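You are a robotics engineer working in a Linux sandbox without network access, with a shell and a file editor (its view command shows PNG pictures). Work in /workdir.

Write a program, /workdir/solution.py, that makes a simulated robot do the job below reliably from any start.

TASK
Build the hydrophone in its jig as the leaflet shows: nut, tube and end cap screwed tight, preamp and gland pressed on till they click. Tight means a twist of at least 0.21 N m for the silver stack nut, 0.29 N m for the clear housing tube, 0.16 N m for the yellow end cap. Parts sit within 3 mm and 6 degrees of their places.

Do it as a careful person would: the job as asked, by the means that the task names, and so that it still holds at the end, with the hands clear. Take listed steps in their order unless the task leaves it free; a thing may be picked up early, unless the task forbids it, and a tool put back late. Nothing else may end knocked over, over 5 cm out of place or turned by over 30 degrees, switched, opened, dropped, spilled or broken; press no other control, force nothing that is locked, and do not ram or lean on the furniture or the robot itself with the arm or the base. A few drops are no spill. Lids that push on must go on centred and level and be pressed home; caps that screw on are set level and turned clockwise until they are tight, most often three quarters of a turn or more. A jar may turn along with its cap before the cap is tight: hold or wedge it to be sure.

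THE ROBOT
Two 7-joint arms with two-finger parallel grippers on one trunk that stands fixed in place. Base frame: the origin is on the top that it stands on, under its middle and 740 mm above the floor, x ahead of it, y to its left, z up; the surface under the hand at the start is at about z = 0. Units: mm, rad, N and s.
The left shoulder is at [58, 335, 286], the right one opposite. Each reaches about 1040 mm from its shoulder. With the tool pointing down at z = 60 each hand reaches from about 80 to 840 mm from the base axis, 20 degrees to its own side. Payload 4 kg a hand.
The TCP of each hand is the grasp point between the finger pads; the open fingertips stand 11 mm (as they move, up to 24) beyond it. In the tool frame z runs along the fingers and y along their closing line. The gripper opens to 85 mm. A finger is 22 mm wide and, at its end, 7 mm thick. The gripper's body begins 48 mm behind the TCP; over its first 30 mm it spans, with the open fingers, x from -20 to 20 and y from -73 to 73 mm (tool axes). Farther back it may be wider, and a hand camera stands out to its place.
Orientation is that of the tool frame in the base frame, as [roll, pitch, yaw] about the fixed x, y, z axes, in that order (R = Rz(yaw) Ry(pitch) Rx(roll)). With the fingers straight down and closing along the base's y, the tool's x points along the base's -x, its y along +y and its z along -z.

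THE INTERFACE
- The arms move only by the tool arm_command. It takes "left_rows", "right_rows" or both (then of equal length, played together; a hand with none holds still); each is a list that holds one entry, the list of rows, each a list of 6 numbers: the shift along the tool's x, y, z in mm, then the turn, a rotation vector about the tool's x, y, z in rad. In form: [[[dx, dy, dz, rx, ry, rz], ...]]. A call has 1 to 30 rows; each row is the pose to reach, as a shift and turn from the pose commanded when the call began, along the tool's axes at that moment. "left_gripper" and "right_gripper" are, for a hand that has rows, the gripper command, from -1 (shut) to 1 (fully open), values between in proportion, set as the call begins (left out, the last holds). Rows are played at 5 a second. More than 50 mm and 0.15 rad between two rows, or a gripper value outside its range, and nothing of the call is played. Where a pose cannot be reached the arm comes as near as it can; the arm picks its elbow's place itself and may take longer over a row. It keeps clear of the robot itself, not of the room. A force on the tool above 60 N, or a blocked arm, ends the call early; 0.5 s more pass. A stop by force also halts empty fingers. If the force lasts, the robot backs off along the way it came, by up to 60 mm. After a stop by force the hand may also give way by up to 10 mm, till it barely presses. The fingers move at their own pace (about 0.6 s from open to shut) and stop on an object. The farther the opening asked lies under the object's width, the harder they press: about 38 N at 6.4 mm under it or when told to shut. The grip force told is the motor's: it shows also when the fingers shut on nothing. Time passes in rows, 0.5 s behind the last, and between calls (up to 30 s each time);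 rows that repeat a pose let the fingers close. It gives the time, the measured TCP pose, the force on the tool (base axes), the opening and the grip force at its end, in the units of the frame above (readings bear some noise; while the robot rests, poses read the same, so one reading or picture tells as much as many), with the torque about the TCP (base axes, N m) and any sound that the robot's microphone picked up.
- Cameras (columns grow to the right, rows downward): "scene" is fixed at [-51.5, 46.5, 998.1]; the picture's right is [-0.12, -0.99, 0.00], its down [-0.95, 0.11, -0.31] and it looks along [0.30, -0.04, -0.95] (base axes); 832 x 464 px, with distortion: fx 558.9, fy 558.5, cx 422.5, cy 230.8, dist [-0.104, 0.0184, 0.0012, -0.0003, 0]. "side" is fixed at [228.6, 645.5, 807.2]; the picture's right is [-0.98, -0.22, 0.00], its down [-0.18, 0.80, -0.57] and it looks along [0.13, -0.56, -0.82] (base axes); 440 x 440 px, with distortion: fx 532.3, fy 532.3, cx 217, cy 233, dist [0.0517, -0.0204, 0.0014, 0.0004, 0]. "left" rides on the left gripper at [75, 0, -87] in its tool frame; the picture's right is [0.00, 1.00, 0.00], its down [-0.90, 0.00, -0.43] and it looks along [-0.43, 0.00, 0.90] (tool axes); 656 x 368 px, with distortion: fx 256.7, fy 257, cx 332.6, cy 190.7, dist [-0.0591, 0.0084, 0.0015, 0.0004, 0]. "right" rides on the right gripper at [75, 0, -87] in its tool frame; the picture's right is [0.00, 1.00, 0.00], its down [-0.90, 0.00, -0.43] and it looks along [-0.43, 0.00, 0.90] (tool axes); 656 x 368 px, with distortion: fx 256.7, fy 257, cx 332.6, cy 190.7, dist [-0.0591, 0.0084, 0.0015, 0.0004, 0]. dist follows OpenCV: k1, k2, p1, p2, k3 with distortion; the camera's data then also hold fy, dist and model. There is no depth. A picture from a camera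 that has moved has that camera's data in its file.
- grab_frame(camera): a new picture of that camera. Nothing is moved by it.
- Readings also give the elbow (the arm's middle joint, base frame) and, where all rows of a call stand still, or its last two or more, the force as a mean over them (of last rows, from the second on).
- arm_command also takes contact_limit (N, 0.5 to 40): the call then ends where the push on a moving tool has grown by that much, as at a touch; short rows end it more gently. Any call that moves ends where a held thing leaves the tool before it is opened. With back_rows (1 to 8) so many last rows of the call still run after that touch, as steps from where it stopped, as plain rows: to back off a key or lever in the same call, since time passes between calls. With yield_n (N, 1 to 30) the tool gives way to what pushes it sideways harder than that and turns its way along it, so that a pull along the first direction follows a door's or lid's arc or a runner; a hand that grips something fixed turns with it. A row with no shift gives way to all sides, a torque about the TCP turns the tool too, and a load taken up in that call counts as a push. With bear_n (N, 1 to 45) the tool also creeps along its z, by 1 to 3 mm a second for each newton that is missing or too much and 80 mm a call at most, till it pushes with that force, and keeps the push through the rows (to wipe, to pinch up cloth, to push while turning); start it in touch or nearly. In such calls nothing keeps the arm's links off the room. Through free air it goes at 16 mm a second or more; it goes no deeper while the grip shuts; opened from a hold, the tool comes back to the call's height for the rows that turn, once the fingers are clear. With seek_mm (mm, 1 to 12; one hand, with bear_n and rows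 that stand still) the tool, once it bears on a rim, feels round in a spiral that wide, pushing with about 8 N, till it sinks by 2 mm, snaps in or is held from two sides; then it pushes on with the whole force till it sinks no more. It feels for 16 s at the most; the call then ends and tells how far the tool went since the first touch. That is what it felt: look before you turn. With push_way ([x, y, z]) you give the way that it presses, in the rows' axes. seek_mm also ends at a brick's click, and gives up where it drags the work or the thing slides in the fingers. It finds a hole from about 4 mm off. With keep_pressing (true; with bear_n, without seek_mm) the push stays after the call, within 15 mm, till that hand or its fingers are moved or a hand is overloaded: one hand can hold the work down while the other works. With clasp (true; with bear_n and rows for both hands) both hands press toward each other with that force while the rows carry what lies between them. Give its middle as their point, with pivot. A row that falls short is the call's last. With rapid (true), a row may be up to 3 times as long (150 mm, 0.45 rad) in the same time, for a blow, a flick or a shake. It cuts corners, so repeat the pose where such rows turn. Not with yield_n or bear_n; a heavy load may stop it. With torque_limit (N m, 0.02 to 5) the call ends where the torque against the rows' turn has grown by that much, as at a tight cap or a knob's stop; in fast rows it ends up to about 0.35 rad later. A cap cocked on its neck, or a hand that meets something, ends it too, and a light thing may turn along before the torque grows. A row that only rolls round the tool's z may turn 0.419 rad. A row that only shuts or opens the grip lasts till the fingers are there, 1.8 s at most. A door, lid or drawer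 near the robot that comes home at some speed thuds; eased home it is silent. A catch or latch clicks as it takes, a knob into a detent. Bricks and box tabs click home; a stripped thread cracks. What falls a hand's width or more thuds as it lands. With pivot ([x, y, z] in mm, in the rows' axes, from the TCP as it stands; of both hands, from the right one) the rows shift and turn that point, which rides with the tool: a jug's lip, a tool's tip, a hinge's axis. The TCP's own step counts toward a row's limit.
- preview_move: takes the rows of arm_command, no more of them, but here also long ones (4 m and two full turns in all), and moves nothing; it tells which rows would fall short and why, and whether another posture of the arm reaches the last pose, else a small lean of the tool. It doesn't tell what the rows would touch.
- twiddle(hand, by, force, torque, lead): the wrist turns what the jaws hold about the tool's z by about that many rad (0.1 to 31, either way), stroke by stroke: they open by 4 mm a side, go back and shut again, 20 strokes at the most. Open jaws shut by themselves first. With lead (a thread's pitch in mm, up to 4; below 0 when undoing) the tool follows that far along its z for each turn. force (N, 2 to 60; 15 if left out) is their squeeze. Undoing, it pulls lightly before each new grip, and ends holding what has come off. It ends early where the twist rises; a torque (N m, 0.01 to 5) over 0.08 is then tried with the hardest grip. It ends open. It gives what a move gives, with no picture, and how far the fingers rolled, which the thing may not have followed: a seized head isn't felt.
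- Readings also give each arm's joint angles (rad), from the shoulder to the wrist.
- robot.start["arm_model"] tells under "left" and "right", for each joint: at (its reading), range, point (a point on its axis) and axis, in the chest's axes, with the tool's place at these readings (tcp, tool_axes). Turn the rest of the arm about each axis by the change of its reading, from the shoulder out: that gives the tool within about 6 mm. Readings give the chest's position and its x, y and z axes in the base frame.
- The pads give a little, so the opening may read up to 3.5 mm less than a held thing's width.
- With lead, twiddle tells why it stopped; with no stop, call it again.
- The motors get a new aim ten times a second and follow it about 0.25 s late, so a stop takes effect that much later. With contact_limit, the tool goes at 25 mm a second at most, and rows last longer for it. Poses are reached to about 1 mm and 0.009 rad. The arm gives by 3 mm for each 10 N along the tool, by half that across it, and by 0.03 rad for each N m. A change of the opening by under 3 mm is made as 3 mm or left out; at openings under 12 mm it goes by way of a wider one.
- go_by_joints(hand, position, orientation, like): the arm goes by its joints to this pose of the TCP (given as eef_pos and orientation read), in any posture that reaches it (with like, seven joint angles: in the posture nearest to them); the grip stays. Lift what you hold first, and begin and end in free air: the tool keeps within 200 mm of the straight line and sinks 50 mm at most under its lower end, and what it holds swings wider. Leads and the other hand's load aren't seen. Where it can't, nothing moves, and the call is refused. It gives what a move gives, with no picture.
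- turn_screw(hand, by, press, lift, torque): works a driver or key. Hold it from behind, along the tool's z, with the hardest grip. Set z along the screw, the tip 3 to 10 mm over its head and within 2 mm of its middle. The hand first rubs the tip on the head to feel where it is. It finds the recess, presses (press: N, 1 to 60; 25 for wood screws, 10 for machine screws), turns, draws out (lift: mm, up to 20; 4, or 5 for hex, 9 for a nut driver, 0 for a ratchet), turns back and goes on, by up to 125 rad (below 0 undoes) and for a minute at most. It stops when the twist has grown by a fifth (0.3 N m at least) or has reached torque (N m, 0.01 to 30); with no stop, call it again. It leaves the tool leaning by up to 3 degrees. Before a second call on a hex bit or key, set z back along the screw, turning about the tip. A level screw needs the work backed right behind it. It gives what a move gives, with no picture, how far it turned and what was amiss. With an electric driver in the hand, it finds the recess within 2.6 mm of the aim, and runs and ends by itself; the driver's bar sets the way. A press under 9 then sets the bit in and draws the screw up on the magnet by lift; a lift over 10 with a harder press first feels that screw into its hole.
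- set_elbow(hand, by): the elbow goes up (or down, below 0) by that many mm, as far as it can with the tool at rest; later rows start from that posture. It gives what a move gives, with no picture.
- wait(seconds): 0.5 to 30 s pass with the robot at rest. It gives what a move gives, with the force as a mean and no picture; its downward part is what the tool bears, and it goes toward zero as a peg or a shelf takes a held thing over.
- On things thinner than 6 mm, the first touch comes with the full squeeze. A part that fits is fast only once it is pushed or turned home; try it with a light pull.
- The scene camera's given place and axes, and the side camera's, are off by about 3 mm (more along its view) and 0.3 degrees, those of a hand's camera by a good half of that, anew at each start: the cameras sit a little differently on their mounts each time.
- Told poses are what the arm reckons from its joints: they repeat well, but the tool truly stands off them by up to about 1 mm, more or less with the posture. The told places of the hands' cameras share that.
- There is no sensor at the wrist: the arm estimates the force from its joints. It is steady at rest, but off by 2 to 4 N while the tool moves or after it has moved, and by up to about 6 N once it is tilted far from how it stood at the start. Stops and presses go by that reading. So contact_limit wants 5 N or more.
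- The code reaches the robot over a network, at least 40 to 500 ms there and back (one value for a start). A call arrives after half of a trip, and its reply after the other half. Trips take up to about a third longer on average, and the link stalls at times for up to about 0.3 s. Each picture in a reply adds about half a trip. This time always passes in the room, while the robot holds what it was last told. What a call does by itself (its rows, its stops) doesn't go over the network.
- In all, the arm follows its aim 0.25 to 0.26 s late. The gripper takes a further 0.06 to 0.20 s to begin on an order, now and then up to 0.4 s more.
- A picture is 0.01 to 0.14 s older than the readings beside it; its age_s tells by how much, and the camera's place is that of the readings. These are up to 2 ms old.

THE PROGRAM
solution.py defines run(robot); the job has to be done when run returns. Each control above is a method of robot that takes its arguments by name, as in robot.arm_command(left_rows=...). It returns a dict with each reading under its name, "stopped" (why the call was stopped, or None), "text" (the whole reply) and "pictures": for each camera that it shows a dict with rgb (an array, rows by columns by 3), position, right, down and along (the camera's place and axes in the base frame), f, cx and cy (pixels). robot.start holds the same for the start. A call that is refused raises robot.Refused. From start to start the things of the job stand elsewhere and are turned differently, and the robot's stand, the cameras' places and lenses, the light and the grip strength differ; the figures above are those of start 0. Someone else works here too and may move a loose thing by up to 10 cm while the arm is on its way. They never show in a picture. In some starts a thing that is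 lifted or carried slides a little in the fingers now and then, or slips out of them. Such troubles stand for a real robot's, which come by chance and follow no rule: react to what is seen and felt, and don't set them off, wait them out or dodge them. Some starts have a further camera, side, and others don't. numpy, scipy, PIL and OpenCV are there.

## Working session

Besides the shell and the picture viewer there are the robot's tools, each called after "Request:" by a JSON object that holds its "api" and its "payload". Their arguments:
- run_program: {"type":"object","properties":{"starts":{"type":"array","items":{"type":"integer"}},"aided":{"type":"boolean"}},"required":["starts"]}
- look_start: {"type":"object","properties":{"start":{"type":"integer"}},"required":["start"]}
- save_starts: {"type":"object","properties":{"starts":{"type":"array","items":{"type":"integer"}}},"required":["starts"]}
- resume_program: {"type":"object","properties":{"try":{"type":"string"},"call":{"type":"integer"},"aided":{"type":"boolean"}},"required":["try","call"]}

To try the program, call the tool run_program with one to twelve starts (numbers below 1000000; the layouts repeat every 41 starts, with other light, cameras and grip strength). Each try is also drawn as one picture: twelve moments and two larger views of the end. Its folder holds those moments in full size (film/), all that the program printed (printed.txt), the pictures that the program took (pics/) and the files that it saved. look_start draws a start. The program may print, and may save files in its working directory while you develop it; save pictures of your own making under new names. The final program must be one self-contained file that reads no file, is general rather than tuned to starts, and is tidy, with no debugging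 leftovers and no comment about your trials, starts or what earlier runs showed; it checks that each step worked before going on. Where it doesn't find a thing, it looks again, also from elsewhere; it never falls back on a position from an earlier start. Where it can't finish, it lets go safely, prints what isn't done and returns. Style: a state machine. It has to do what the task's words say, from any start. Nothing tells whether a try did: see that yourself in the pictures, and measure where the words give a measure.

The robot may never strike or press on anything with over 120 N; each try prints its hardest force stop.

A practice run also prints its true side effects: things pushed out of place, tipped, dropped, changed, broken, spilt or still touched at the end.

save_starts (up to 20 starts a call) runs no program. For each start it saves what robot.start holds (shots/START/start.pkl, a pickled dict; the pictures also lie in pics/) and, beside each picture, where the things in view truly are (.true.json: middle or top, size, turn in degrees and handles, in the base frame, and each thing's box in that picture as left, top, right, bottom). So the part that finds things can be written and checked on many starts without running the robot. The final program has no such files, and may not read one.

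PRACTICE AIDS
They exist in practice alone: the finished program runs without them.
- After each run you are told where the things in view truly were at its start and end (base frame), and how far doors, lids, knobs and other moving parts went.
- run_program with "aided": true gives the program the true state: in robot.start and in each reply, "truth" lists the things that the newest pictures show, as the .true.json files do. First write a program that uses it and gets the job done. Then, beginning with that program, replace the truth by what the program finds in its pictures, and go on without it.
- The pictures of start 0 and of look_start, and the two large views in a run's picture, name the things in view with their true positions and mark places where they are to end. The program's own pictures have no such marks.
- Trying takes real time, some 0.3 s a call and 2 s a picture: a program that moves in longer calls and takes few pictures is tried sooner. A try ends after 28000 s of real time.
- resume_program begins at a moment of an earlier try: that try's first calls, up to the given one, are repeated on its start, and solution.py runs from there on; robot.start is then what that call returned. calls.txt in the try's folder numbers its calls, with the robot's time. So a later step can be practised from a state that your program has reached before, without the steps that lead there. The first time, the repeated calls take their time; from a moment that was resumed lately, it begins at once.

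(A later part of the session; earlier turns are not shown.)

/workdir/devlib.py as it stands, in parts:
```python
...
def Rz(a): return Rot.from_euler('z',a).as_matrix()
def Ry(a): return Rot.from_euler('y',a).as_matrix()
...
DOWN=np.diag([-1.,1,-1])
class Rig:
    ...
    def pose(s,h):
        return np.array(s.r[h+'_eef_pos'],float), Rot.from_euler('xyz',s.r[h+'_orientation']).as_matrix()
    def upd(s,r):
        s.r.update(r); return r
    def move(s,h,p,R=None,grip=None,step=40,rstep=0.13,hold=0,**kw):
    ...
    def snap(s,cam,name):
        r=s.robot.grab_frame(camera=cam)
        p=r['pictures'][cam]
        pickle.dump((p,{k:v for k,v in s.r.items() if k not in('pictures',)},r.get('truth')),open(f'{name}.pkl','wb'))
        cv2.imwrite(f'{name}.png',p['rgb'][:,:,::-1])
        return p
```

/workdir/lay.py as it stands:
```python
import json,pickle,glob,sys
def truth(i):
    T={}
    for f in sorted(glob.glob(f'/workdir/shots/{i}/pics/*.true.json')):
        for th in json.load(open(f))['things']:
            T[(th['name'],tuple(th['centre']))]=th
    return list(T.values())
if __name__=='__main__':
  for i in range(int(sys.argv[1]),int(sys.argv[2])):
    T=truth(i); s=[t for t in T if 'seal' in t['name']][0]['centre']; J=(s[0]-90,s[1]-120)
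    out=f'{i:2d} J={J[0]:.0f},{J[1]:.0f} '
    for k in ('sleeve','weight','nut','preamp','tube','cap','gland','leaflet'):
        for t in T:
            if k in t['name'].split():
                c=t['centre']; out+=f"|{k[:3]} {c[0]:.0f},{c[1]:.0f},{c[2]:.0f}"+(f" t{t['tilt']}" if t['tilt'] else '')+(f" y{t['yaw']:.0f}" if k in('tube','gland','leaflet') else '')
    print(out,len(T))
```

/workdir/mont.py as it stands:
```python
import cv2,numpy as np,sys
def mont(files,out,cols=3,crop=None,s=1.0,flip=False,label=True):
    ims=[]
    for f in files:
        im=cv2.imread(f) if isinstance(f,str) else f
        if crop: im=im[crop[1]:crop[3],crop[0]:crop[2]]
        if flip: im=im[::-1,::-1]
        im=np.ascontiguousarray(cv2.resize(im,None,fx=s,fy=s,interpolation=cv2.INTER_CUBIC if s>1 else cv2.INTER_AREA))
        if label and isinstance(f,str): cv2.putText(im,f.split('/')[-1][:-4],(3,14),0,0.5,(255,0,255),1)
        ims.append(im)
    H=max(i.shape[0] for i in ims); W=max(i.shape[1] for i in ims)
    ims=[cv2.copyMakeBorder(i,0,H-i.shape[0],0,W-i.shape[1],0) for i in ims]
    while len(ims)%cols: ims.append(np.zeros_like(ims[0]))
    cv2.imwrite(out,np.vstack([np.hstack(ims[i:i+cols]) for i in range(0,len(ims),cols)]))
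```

View /workdir/v/a.png

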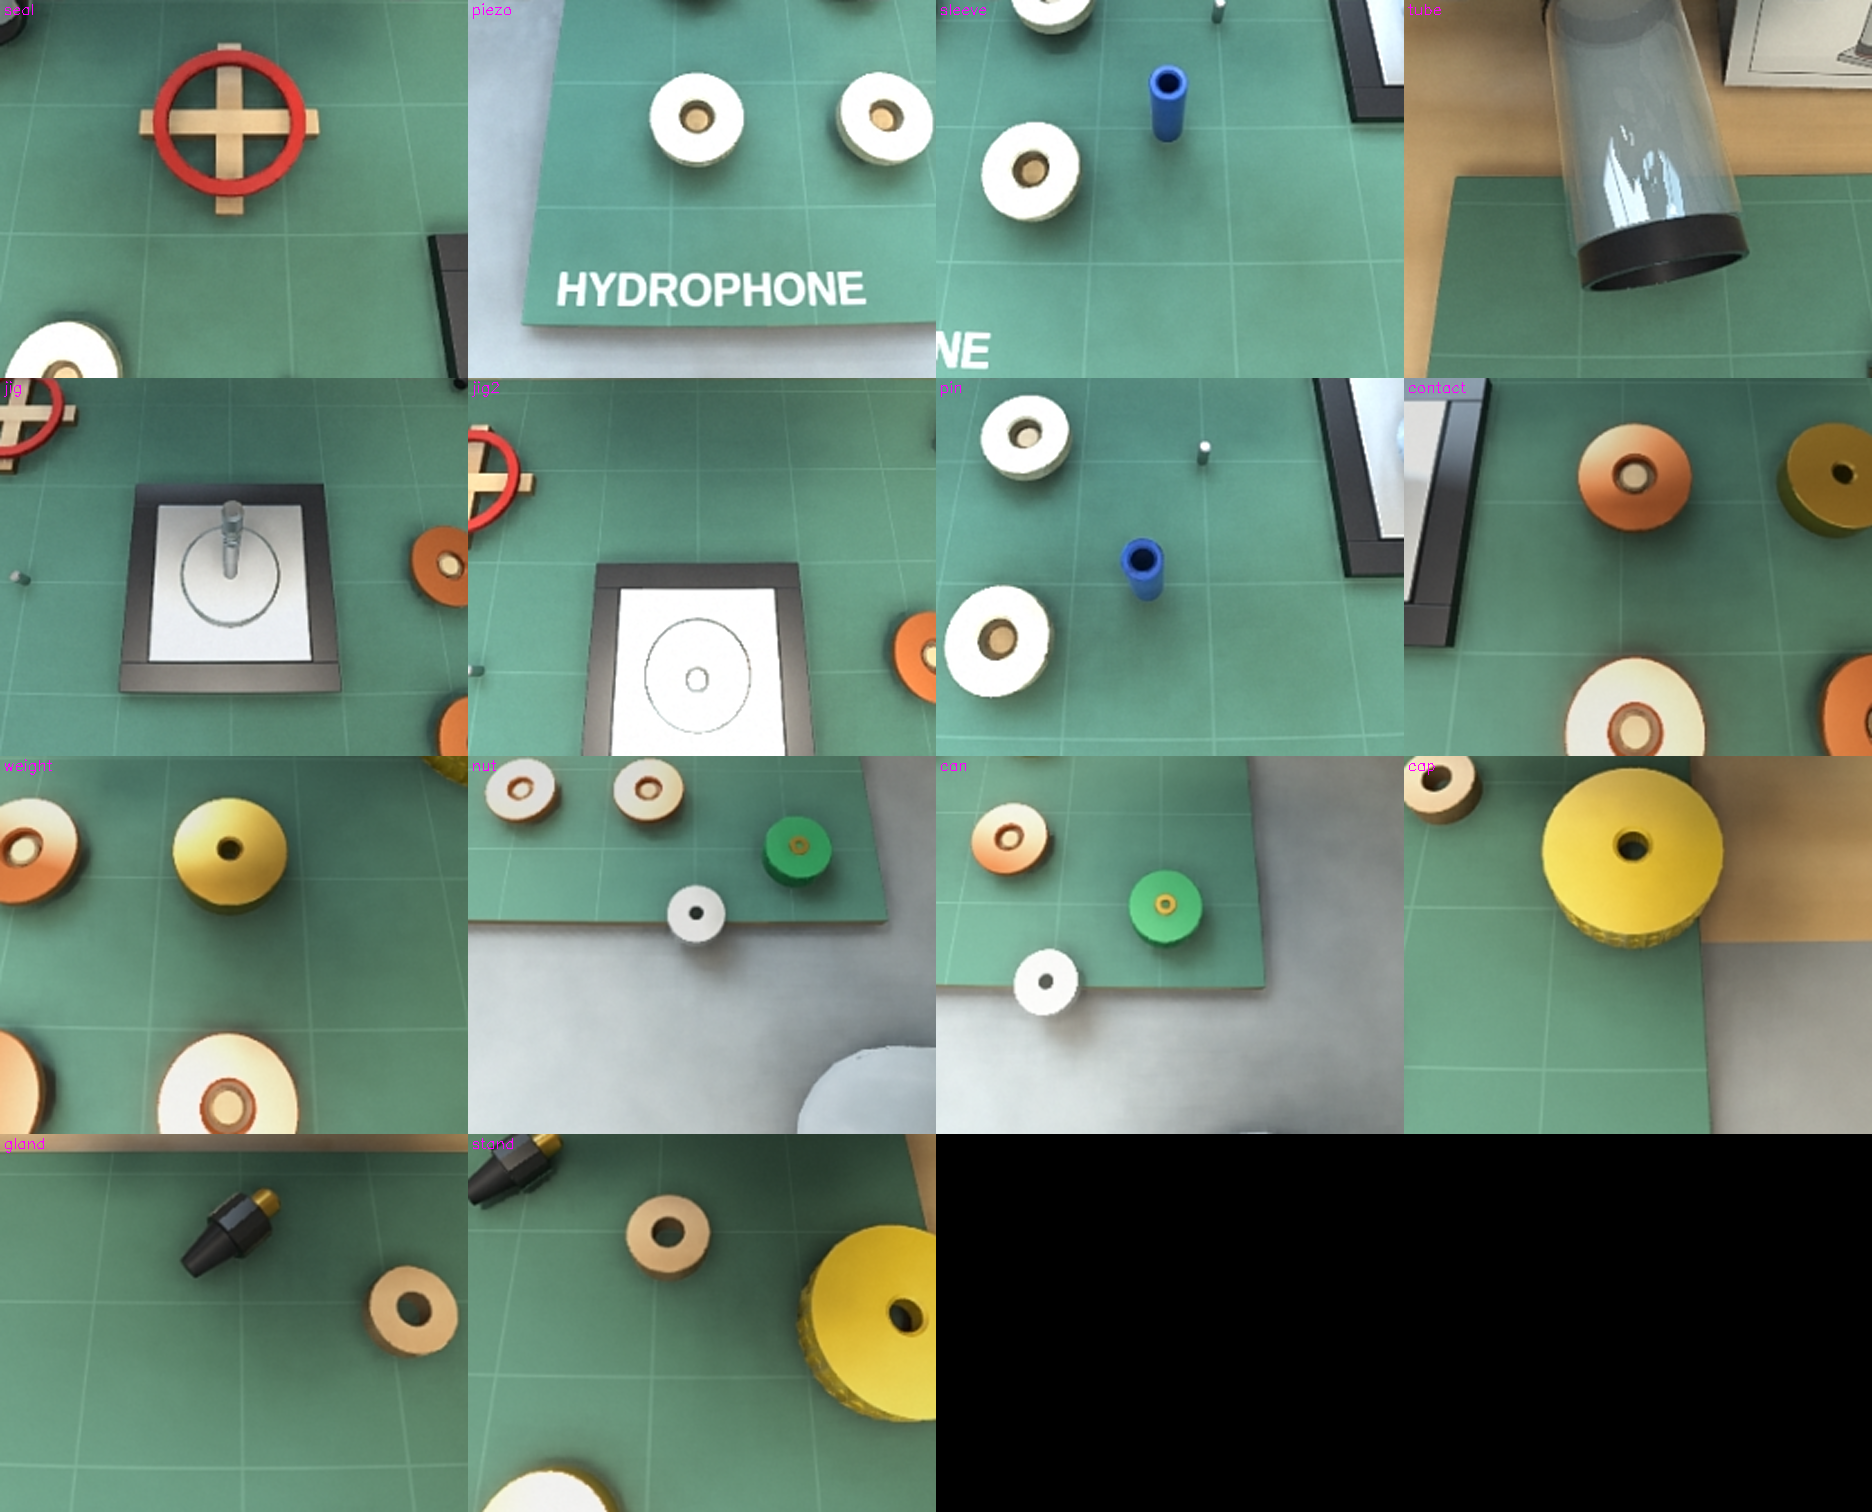

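```bash
cd /workdir && cat >> devlib.py <<'EOF'
def tool(yaw=0,lean=0):
    """yaw about base z; lean>0: fingers point toward +x (before yaw), body leans to the camera side"""
    return Rz(math.radians(yaw))@Ry(-math.radians(lean))@DOWN
def byname(truth):
    T={}
    for t in truth:
        w=t['name'].split(); k=w[1] if w[-1]=='ring' else w[-1]
        T.setdefault(k,[]).append(t)
    return T
def gv(w): return max(-1,min(1,w/42.5-1))
def brief(r,h):
    extra=[l for l in r['text'].split('\n') if not l.startswith(('left_','right_','chest','t:','left joints','right joints'))]
    return f"{h[0]} t={r['t']} p={r[h+'_eef_pos']} o={r[h+'_orientation']} F={r[h+'_contact_force']} M={r[h+'_moment']} w={r[h+'_width']} gf={r[h+'_grip_force']} stop={r['stopped']} {extra}"
def proj(p,P):
    P=np.atleast_2d(P)-p['position']; x=P@p['right']; y=P@p['down']; z=P@p['along']
    x=x/z;y=y/z;k1,k2,p1,p2,k3=p['dist']; r2=x*x+y*y; f=1+k1*r2+k2*r2*r2
    return np.stack([p['cx']+p['f']*(x*f+2*p1*x*y+p2*(r2+2*x*x)),p['cy']+p['fy']*(y*f+p1*(r2+2*y*y)+2*p2*x*y)],-1)
EOF
cat > solution.py <<'EOF'
import sys; sys.path.insert(0,'/workdir')
from devlib import *
def run(robot):
    g=Rig(robot)
    T=byname(robot.start['truth'])
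    J=np.array(T['seal'][0]['centre'])+[-90,-120,-20]
    h='right'
    g.move('left',[350,350,300],DOWN)
    for w in (85,70,57,38,20,0):
        g.move(h,[430,-420,45],DOWN,grip=gv(w),hold=3)
        r=g.move(h,[430,-420,5],DOWN,step=2,contact_limit=6); print(w,brief(r,h))
        r=g.upd(robot.wait(seconds=0.5)); print('  ',brief(r,h))
    g.move(h,[430,-420,200],DOWN,grip=1)
    # side views of the jig
    for k,(yaw,lean,d,z) in enumerate([(60,45,30,110),(60,60,0,150),(90,30,50,90)]):
        R=tool(yaw,lean); u=Rz(math.radians(yaw))[:,0]
        g.move(h,J-u*(d+40)+[0,0,200],R)
        r=g.move(h,J-u*(d+40)+[0,0,z],R,hold=1); print(brief(r,h)); g.snap(h,f'side{k}')
    g.move(h,[350,-200,220],DOWN)
    # show parts to the left camera
    g.move('left',[330,130,200],tool(-90,60))
    for k,w,zt in (('nut',28,10),('can',34,10),('cap',58,10),('weight',38,10)):
        c=np.array(T[k][0]['centre']); ext=23.5 if w<40 else 20
        yaw=0 if k!='can' else 30
        g.move(h,[c[0],c[1],150],tool(yaw),grip=gv(w+20))
        g.move(h,[c[0],c[1],zt+ext+2],tool(yaw),hold=1)
        r=g.move(h,g.pose(h)[0],grip=-1,hold=3); print(k,brief(r,h))
        g.move(h,[c[0],c[1],150])
        g.move(h,[330,20,250],tool(0),hold=1); g.snap('left',k+'_a'); g.snap(h,k+'_own')
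        g.move(h,[330,20,200],tool(0),hold=1); g.snap('left',k+'_b')
        g.move(h,[c[0],c[1],200],tool(yaw))
        g.move(h,[c[0],c[1],zt+ext+2.5],tool(yaw),hold=1)
        r=g.move(h,g.pose(h)[0],grip=gv(w+20),hold=3)
        g.move(h,[c[0],c[1],150])
EOF
```

```text
(no output)
```

Request:
{"api": "run_program", "payload": {"starts": [1], "aided": true}}

```text
start 1: the program ran to its end; ended at 141 s after 83 calls; force stops 0; side effects: none; picture: runs/004_start1/film.png
truly, at the start (base frame, mm): red seal ring middle [395.0, 80.0, 20.0], turned -88.0 degrees; blue insulating sleeve middle [255.0, 82.0, 32.0], turned -92.0 degrees; cream piezo ring middle [310.0, 130.0, 21.0], turned -94.0 degrees; copper contact ring middle [235.0, -145.0, 20.0], turned -85.0 degrees; cream piezo ring middle [310.0, 200.0, 21.0], turned -89.0 degrees; copper contact ring middle [235.0, -215.0, 20.0], turned -89.0 degrees; cream piezo ring middle [235.0, 130.0, 21.0], turned -89.0 degrees; copper contact ring middle [310.0, -145.0, 20.0], turned -90.0 degrees; cream piezo ring middle [235.0, 200.0, 21.0], turned -94.0 degrees; brass tail weight middle [310.0, -215.0, 16.0], turned -92.0 degrees; silver stack nut middle [166.0, -241.0, 16.0], turned -60.0 degrees; green preamp can middle [200.0, -293.0, 18.0], turned 91.0 degrees; clear housing tube middle [484.0, 192.0, 33.0], turned -76.0 degrees; yellow end cap middle [370.0, -317.0, 19.0], turned 98.0 degrees; black cable gland middle [427.0, -187.0, 18.0], turned -138.0 degrees; hydrophone leaflet middle [593.0, -60.0, 133.0], turned -92.0 degrees
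truly, at the end (base frame, mm): red seal ring middle [395.0, 80.0, 20.0], turned -88.0 degrees; blue insulating sleeve middle [255.0, 82.0, 32.0], turned -92.0 degrees; cream piezo ring middle [310.0, 130.0, 21.0], turned -94.0 degrees; copper contact ring middle [235.0, -145.0, 20.0], turned -85.0 degrees; cream piezo ring middle [310.0, 200.0, 21.0], turned -89.0 degrees; copper contact ring middle [235.0, -215.0, 20.0], turned -89.0 degrees; cream piezo ring middle [235.0, 130.0, 21.0], turned -89.0 degrees; copper contact ring middle [310.0, -145.0, 20.0], turned -90.0 degrees; cream piezo ring middle [235.0, 200.0, 21.0], turned -94.0 degrees; brass tail weight middle [311.0, -214.0, 16.0], turned -93.0 degrees; silver stack nut middle [166.0, -241.0, 16.0], turned -60.0 degrees; green preamp can middle [200.0, -293.0, 18.0], turned 91.0 degrees; clear housing tube middle [485.0, 192.0, 33.0], turned -76.0 degrees; yellow end cap middle [370.0, -316.0, 19.0], turned 98.0 degrees; black cable gland middle [427.0, -187.0, 18.0], turned -138.0 degrees; hydrophone foot middle [305.0, -40.0, 66.0], turned -90.0 degrees
long as the tool got"]
   r t=32.1 p=[429.9, -419.8, 22.3] o=[3.138, 0.0, -3.139] F=[0.5, 0.4, 1.6] M=[0.14, 0.15, 0.03] w=38.2 gf=0.0 stop=None []
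20 r t=37.0 p=[430.1, -419.9, 23.8] o=[3.14, -0.002, 3.137] F=[0.0, 0.6, 0.8] M=[-0.05, 0.0, -0.02] w=20.2 gf=0.1 stop=stopped in row 13 (right hand): the force on the tool changed by as much as was asked; the commanded pose now lies on the row's line, as far along as the tool got ["stopped in row 13 (right hand): the force on the tool changed by as much as was asked; the commanded pose now lies on the row's line, as far along as the tool got"]
   r t=38.3 p=[430.1, -420.0, 23.8] o=[3.14, 0.0, 3.137] F=[-0.1, 0.5, 0.3] M=[-0.03, 0.0, -0.02] w=20.2 gf=0.1 stop=None []
0 r t=43.4 p=[430.4, -420.1, 23.6] o=[3.138, 0.0, -3.14] F=[0.6, -1.2, 0.4] M=[0.26, 0.06, 0.07] w=0.0 gf=34.3 stop=stopped in row 14 (right hand): the force on the tool changed by as much as was asked; the commanded pose now lies on the row's line, as far along as the tool got ["stopped in row 14 (right hand): the force on the tool changed by as much as was asked; the commanded pose now lies on the row's line, as far along as the tool got"]
   r t=44.7 p=[430.2, -420.2, 23.6] o=[3.138, 0.0, -3.14] F=[0.3, -1.2, 0.1] M=[0.26, 0.06, 0.08] w=0.0 gf=34.4 stop=None []
r t=49.9 p=[318.4, -195.7, 199.5] o=[3.037, 0.55, -2.456] F=[0.8, -0.5, 1.1] M=[-0.06, 0.28, 0.1] w=85.3 gf=0.1 stop=None ['right hand out of reach, approached as far as the arm can: row 1 (row 1: joint 4 at its end (1 is at the shoulder); short by 34.0 mm and 0.087 rad)']
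r t=52.3 p=[318.4, -191.4, 200.6] o=[3.028, 0.555, -2.443] F=[1.0, -1.0, 0.8] M=[0.11, 0.15, 0.08] w=85.3 gf=0.1 stop=None ['right hand out of reach, approached as far as the arm can: row 1 (row 1: joint 4 at its end (1 is at the shoulder); short by 25.0 mm and 0.105 rad)']
r t=56.5 p=[305.1, -130.1, 90.0] o=[3.14, 0.52, -1.573] F=[-0.7, 0.5, 0.6] M=[-0.07, 0.02, 0.08] w=85.3 gf=0.2 stop=None []
nut r t=69.8 p=[177.6, -236.5, 155.2] o=[-3.14, -0.014, 3.134] F=[-0.7, 0.2, 0.9] M=[0.11, -0.09, 0.03] w=0.0 gf=36.2 stop=None []
can r t=88.7 p=[177.1, -256.9, 172.7] o=[3.138, -0.004, -2.977] F=[-0.6, 0.4, 0.9] M=[0.05, -0.03, -0.03] w=0.0 gf=26.7 stop=None []
cap r t=107.5 p=[369.6, -316.5, 32.1] o=[3.136, 0.004, -3.141] F=[-0.3, -0.3, 0.8] M=[0.14, -0.09, 0.02] w=57.2 gf=44.5 stop=None []
weight r t=126.9 p=[310.6, -214.9, 35.4] o=[3.14, -0.005, -3.134] F=[-0.4, -0.9, 1.0] M=[0.17, -0.07, -0.01] w=38.2 gf=45.0 stop=None []
```

```bash
cd /workdir; cat runs/004_start1/printed.txt | cut -c1-420
```

```text
85 r t=10.2 p=[429.7, -419.8, 10.6] o=[3.14, -0.002, 3.14] F=[0.3, -1.1, 1.5] M=[0.24, 0.09, 0.03] w=85.3 gf=0.7 stop=stopped in row 21 (right hand): the force on the tool changed by as much as was asked; the commanded pose now lies on the row's line, as far along as the tool got ["stopped in row 21 (right hand): the force on the tool changed by as much as was asked; the commanded pose now lies on the row's line, as 
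   r t=11.5 p=[429.6, -420.0, 10.6] o=[3.14, 0.0, 3.14] F=[0.3, -1.0, 1.4] M=[0.22, 0.08, 0.04] w=85.3 gf=0.5 stop=None []
70 r t=17.4 p=[429.9, -419.3, 15.8] o=[3.14, 0.0, -3.14] F=[-1.4, -0.1, 1.2] M=[0.08, -0.07, -0.01] w=70.6 gf=0.2 stop=stopped in row 18 (right hand): the force on the tool changed by as much as was asked; the commanded pose now lies on the row's line, as far along as the tool got ["stopped in row 18 (right hand): the force on the tool changed by as much as was asked; the commanded pose now lies on the row's line, as
   r t=18.7 p=[430.2, -419.4, 15.8] o=[3.14, 0.002, -3.14] F=[-1.1, 0.0, 0.7] M=[0.07, -0.09, -0.01] w=70.6 gf=0.4 stop=None []
57 r t=24.4 p=[430.0, -420.5, 19.1] o=[3.14, 0.0, -3.14] F=[-0.7, -2.0, 1.4] M=[0.31, -0.18, 0.07] w=57.2 gf=0.1 stop=stopped in row 16 (right hand): the force on the tool changed by as much as was asked; the commanded pose now lies on the row's line, as far along as the tool got ["stopped in row 16 (right hand): the force on the tool changed by as much as was asked; the commanded pose now lies on the row's line, as 
   r t=25.7 p=[429.9, -420.5, 19.1] o=[3.14, 0.002, -3.14] F=[-0.9, -1.8, 0.9] M=[0.31, -0.17, 0.07] w=57.2 gf=0.7 stop=None []
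38 r t=30.9 p=[429.9, -419.7, 22.3] o=[3.138, 0.0, -3.139] F=[0.6, 0.4, 2.0] M=[0.14, 0.16, 0.04] w=38.2 gf=0.0 stop=stopped in row 14 (right hand): the force on the tool changed by as much as was asked; the commanded pose now lies on the row's line, as far along as the tool got ["stopped in row 14 (right hand): the force on the tool changed by as much as was asked; the commanded pose now lies on the row's line, as f
   r t=32.1 p=[429.9, -419.8, 22.3] o=[3.138, 0.0, -3.139] F=[0.5, 0.4, 1.6] M=[0.14, 0.15, 0.03] w=38.2 gf=0.0 stop=None []
20 r t=37.0 p=[430.1, -419.9, 23.8] o=[3.14, -0.002, 3.137] F=[0.0, 0.6, 0.8] M=[-0.05, 0.0, -0.02] w=20.2 gf=0.1 stop=stopped in row 13 (right hand): the force on the tool changed by as much as was asked; the commanded pose now lies on the row's line, as far along as the tool got ["stopped in row 13 (right hand): the force on the tool changed by as much as was asked; the commanded pose now lies on the row's line, as
   r t=38.3 p=[430.1, -420.0, 23.8] o=[3.14, 0.0, 3.137] F=[-0.1, 0.5, 0.3] M=[-0.03, 0.0, -0.02] w=20.2 gf=0.1 stop=None []
0 r t=43.4 p=[430.4, -420.1, 23.6] o=[3.138, 0.0, -3.14] F=[0.6, -1.2, 0.4] M=[0.26, 0.06, 0.07] w=0.0 gf=34.3 stop=stopped in row 14 (right hand): the force on the tool changed by as much as was asked; the commanded pose now lies on the row's line, as far along as the tool got ["stopped in row 14 (right hand): the force on the tool changed by as much as was asked; the commanded pose now lies on the row's line, as fa
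   r t=44.7 p=[430.2, -420.2, 23.6] o=[3.138, 0.0, -3.14] F=[0.3, -1.2, 0.1] M=[0.26, 0.06, 0.08] w=0.0 gf=34.4 stop=None []
r t=49.9 p=[318.4, -195.7, 199.5] o=[3.037, 0.55, -2.456] F=[0.8, -0.5, 1.1] M=[-0.06, 0.28, 0.1] w=85.3 gf=0.1 stop=None ['right hand out of reach, approached as far as the arm can: row 1 (row 1: joint 4 at its end (1 is at the shoulder); short by 34.0 mm and 0.087 rad)']
r t=52.3 p=[318.4, -191.4, 200.6] o=[3.028, 0.555, -2.443] F=[1.0, -1.0, 0.8] M=[0.11, 0.15, 0.08] w=85.3 gf=0.1 stop=None ['right hand out of reach, approached as far as the arm can: row 1 (row 1: joint 4 at its end (1 is at the shoulder); short by 25.0 mm and 0.105 rad)']
r t=56.5 p=[305.1, -130.1, 90.0] o=[3.14, 0.52, -1.573] F=[-0.7, 0.5, 0.6] M=[-0.07, 0.02, 0.08] w=85.3 gf=0.2 stop=None []
nut r t=69.8 p=[177.6, -236.5, 155.2] o=[-3.14, -0.014, 3.134] F=[-0.7, 0.2, 0.9] M=[0.11, -0.09, 0.03] w=0.0 gf=36.2 stop=None []
can r t=88.7 p=[177.1, -256.9, 172.7] o=[3.138, -0.004, -2.977] F=[-0.6, 0.4, 0.9] M=[0.05, -0.03, -0.03] w=0.0 gf=26.7 stop=None []
cap r t=107.5 p=[369.6, -316.5, 32.1] o=[3.136, 0.004, -3.141] F=[-0.3, -0.3, 0.8] M=[0.14, -0.09, 0.02] w=57.2 gf=44.5 stop=None []
weight r t=126.9 p=[310.6, -214.9, 35.4] o=[3.14, -0.005, -3.134] F=[-0.4, -0.9, 1.0] M=[0.17, -0.07, -0.01] w=38.2 gf=45.0 stop=None []
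```

```bash
cd /workdir && python3 -c "
from mont import *
d='runs/004_start1/'
mont([d+k+'.png' for k in 'side1 side2 cap_a cap_b weight_a weight_own'.split()],'v/a.png',cols=2,s=1.25,flip=True)
"
```

```text
(no output)
```

View /workdir/v/a.png

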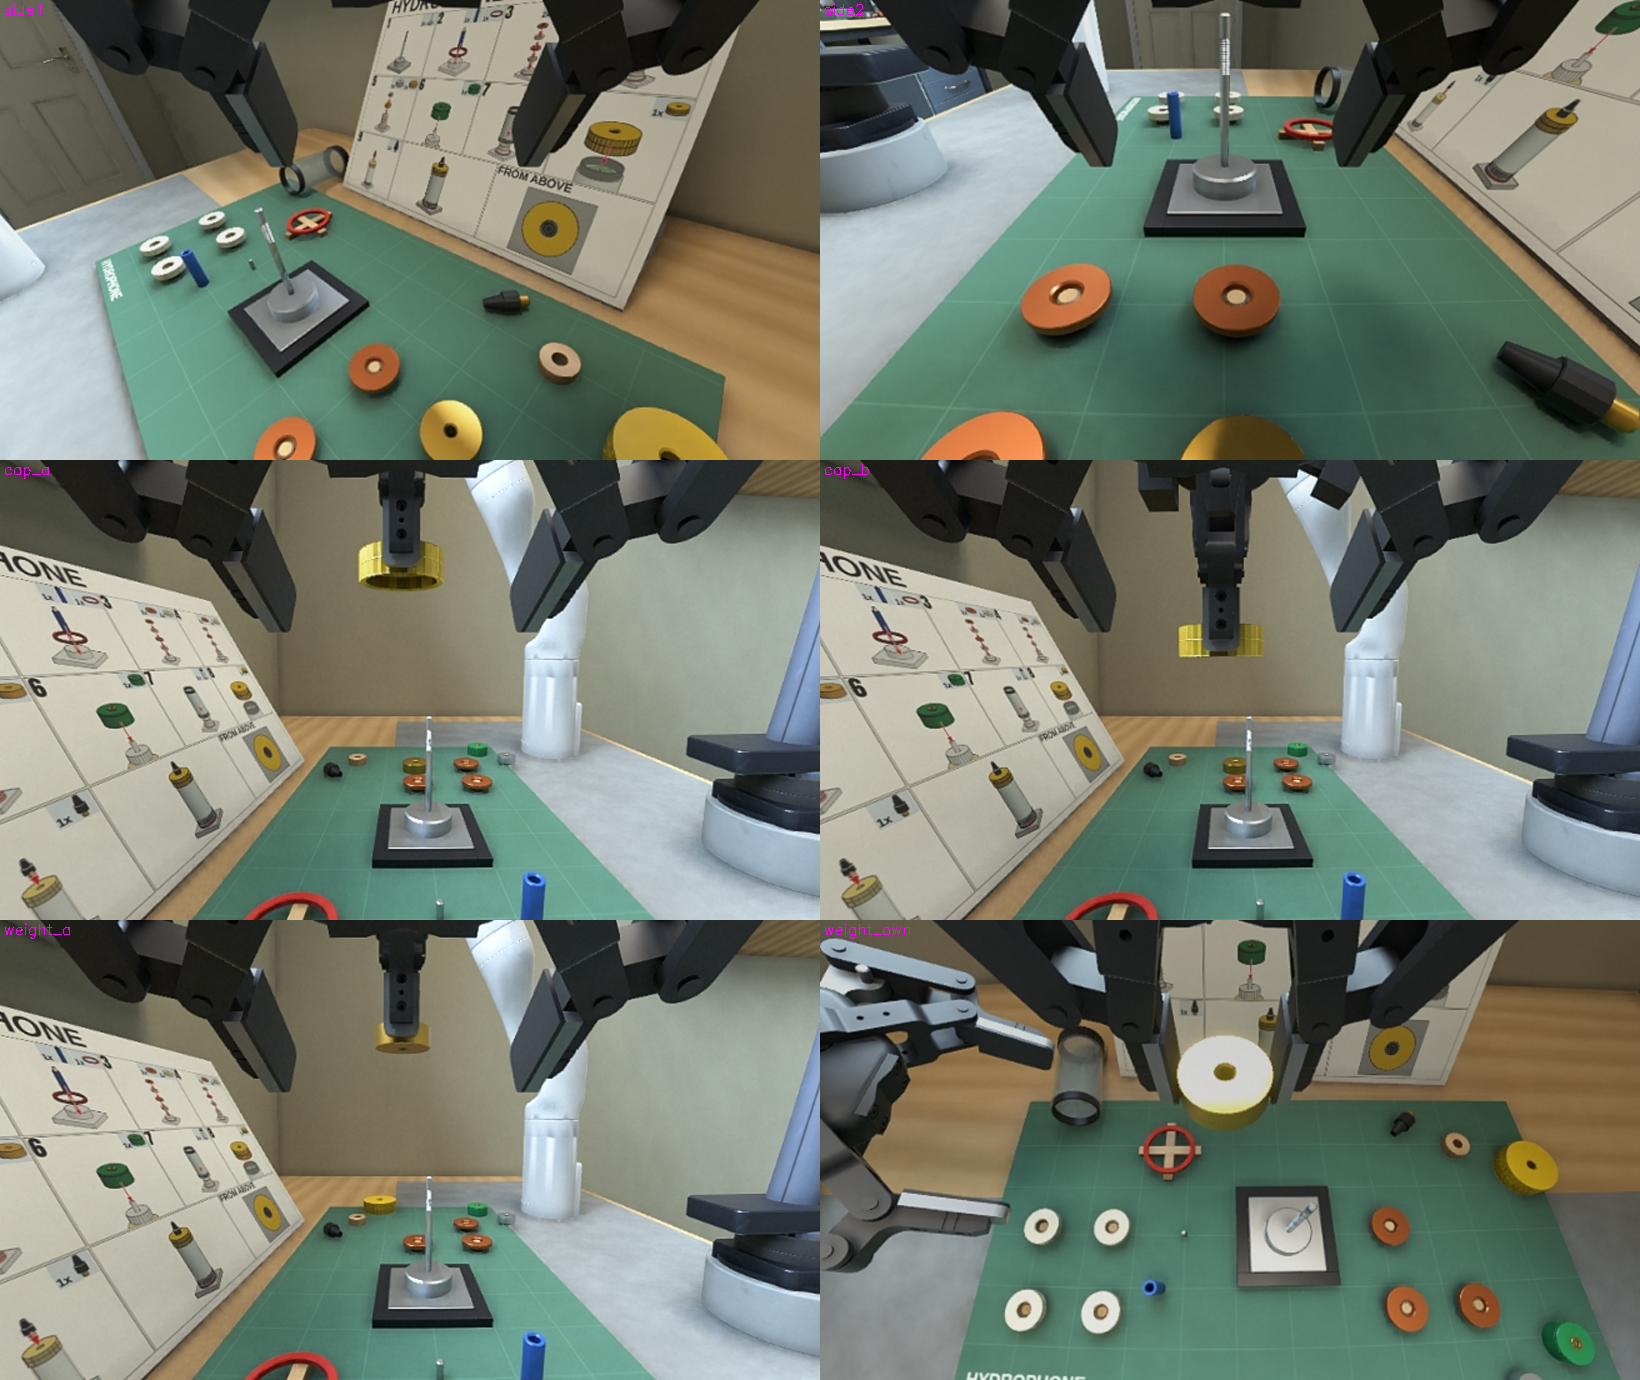

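```bash
cd /workdir && cat >> devlib.py <<'EOF'
def ortho(p,c,u,v,half_u,half_v,res=0.25):
    """resample picture p on the plane through c spanned by u (right) and v (up)"""
    a=np.arange(-half_u,half_u,res); b=np.arange(half_v,-half_v,-res)
    A,B=np.meshgrid(a,b); P=np.array(c,float)+A[...,None]*np.array(u,float)+B[...,None]*np.array(v,float)
    q=proj(p,P.reshape(-1,3)).reshape(*A.shape,2).astype(np.float32)
    return cv2.remap(np.ascontiguousarray(p['rgb'][:,:,::-1]),q[...,0],q[...,1],cv2.INTER_CUBIC)
def ruler(im,c0,c1,half_u,half_v,res,step=10):
    for z in range(int(np.ceil((c1-half_v)/step))*step,int(c1+half_v),step):
        y=int((c1+half_v-z)/res); cv2.line(im,(0,y),(25,y),(255,0,255),1); cv2.putText(im,str(z),(27,y+4),0,0.4,(255,0,255),1)
        cv2.line(im,(im.shape[1]-25,y),(im.shape[1],y),(255,0,255),1)
    for x in range(int(np.ceil((c0-half_u)/step))*step,int(c0+half_u),step):
        X=int((x-c0+half_u)/res); cv2.line(im,(X,0),(X,15),(255,0,255),1); cv2.putText(im,str(x),(X-8,27),0,0.35,(255,0,255),1)
    return im
def load(f): return pickle.load(open(f,'rb'))
EOF
python3 -c "
from devlib import *
from mont import mont
p,r,_=load('runs/004_start1/side2.pkl'); print(p['position'])
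a=ruler(ortho(p,[305,-40,70],[1,0,0],[0,0,1],55,70,0.16),0,70,55,70,0.16)
p,r,_=load('runs/004_start1/cap_b.pkl'); print(p['position'],r['right_eef_pos'])
b=ruler(ortho(p,np.array(r['right_eef_pos'])+[0,0,40],[-1,0,0],[0,0,1],95,70,0.16),0,40,95,70,0.16)
mont([a,b],'v/a.png',cols=2)
"
```

```text
[ 304.7 -238.8  128.3]
[329.1 243.4 178.6] [330.4, 19.7, 199.9]
```

View /workdir/v/a.png

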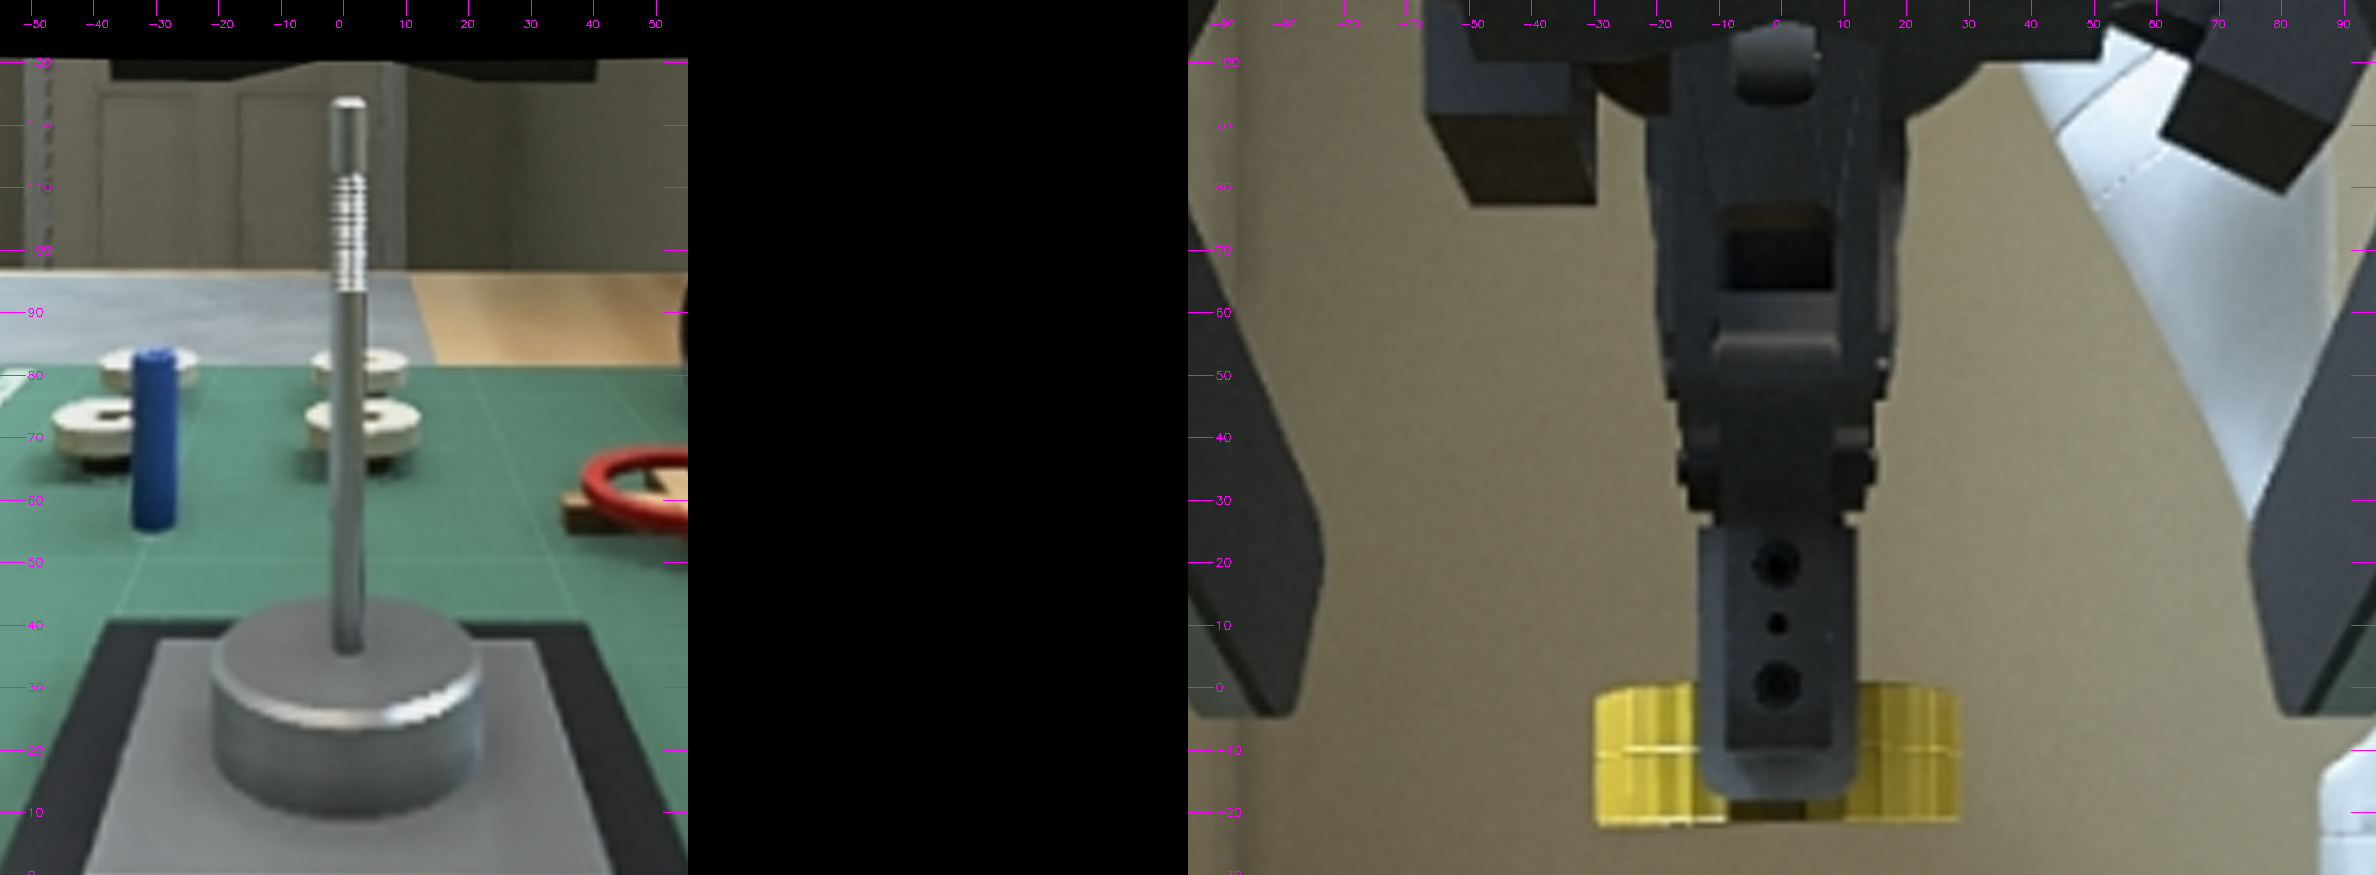

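```bash
cd /workdir
cat >> devlib.py <<'EOF'
def tipz(w): return float(np.interp(w,[0,20,38,57,70.6,85.3],[23.7,23.8,22.4,19.2,15.8,10.7]))
def fine(g,h,p,R,tol=0.2,n=4,log=False):
    es=[]
    for i in range(n):
        g.move(h,p,R,hold=1); e=g.pose(h)[0]-p; es.append(np.round(e,1).tolist())
        if np.linalg.norm(e[:2])<tol: break
    if log: print('   fine',es)
def rel(g,h,d,n=1,hold=0,grip=None,**kw):
    R=g.pose(h)[1]; d=R.T@np.array(d,float)
    rows=[[float(x) for x in np.r_[d*(i+1)/n,0,0,0]] for i in range(n)]; rows+=[rows[-1]]*hold
    a={h+'_rows':[rows]}
    if grip is not None: a[h+'_gripper']=grip
    return g.upd(g.robot.arm_command(**a,**kw))
def brief(r,h):
    extra=[l[:260] for l in r['text'].split('\n') if not l.startswith(('left_','right_','chest','t:','left joints','right joints','stopped in row'))]
    return f"{h[0]} t={r['t']} p={r[h+'_eef_pos']} F={r[h+'_contact_force']} Mz={r[h+'_moment'][2]} w={r[h+'_width']} gf={r[h+'_grip_force']} {(r['stopped'] or '')[:70]} {extra or ''}"
def show(g,word,cam='scene'):
    t=g.robot.grab_frame(camera=cam)['truth']
    print('   truth',[(x['name'].split()[1],x['centre'],x['tilt']) for x in t if word in x['name']],[x['name'] for x in t if 'hydro' in x['name'] and 'leaf' not in x['name']])
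EOF
cat > solution.py <<'EOF'
import sys; sys.path.insert(0,'/workdir')
from devlib import *
def run(robot):
    g=Rig(robot)
    T=byname(robot.start['truth'])
    J=np.array(T['seal'][0]['centre'])+[-90,-120,-20]
    g.move('right',[350,-380,300],tool(-30))
    h='left'
    # seal
    c=np.array(T['seal'][0]['centre']); c[2]=19.5
    R=tool(45,28); off=np.array([3,0,13.])
    g.move(h,c-R@off+[0,0,100],R,grip=gv(70)); fine(g,h,c-R@off+[0,0,15],R,log=True)
    rel(g,h,[0,0,-15],3)
    for w in (62,58,55): print(w,brief(rel(g,h,[0,0,0],3,grip=gv(w)),h))
    g.snap(h,'seal_grip')
    print(brief(rel(g,h,[0,0,130],6),h))
    R=tool(0,28)
    fine(g,h,J+[0,0,140]-R@off,R,log=True); g.snap(h,'seal_carry')
    rel(g,h,[0,0,-95],8); fine(g,h,J+[0,0,45]-R@off,R,log=True)
    print(brief(rel(g,h,[0,0,-14],7,contact_limit=5),h))
    print(brief(rel(g,h,[0,0,0],3,grip=gv(68)),h)); g.snap(h,'seal_rel')
    rel(g,h,[0,0,130],8); show(g,'seal',h)
    def put(h,c,d,ht,grip_z,yaw,ztop,zend,name):
        # grip_z: height of finger tips at pick
        R=tool(yaw); under=c[2]-ht/2; zt=grip_z+tipz(d)
        g.move(h,[c[0],c[1],190],R,grip=gv(d+14)); fine(g,h,np.array([c[0],c[1],zt+25]),R)
        rel(g,h,[0,0,-25],4,hold=1); print(name,brief(rel(g,h,[0,0,0],3,grip=-1),h))
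        dz=zt-under
        g.move(h,[c[0],c[1],135+dz]); R=tool(0)
        fine(g,h,J+[0,0,128+dz],R,log=True); g.snap(h,name+'_over')
        print('  ',brief(rel(g,h,[0,0,zend-128],min(30,int((128-zend)/4)),contact_limit=6),h),'under',g.pose(h)[0][2]-dz)
        print('  ',brief(rel(g,h,[0,0,0],3,grip=gv(d+14)),h))
        g.move(h,J+[0,0,190])
    put(h,np.array(T['sleeve'][0]['centre']),12,45,38,20,123,36,'sleeve'); show(g,'sleeve',h)
    z=35
    for i in range(7):
        if i%2==0: h='left'; t=T['piezo'][i//2]; d,ht=34,8; c=np.array(t['centre']); c[2]=21
        else: h='right'; t=T['contact'][i//2]; d,ht=38,5; c=np.array(t['centre']); c[2]=19.5
        if i==1 or i==3 or i==5:
            if c[0]<250 and c[1]<-200: h='left'
        o='left' if h=='right' else 'right'
        g.move(o,[350,380 if o=='left' else -380,250],tool(30 if o=='left' else -30))
        put(h,c,d,ht,16,0,80,max(z+1.5,58),f'ring{i}'); show(g,t['name'],h); z+=ht
    g.snap('left','stack')
EOF
```

```text
(no output)
```

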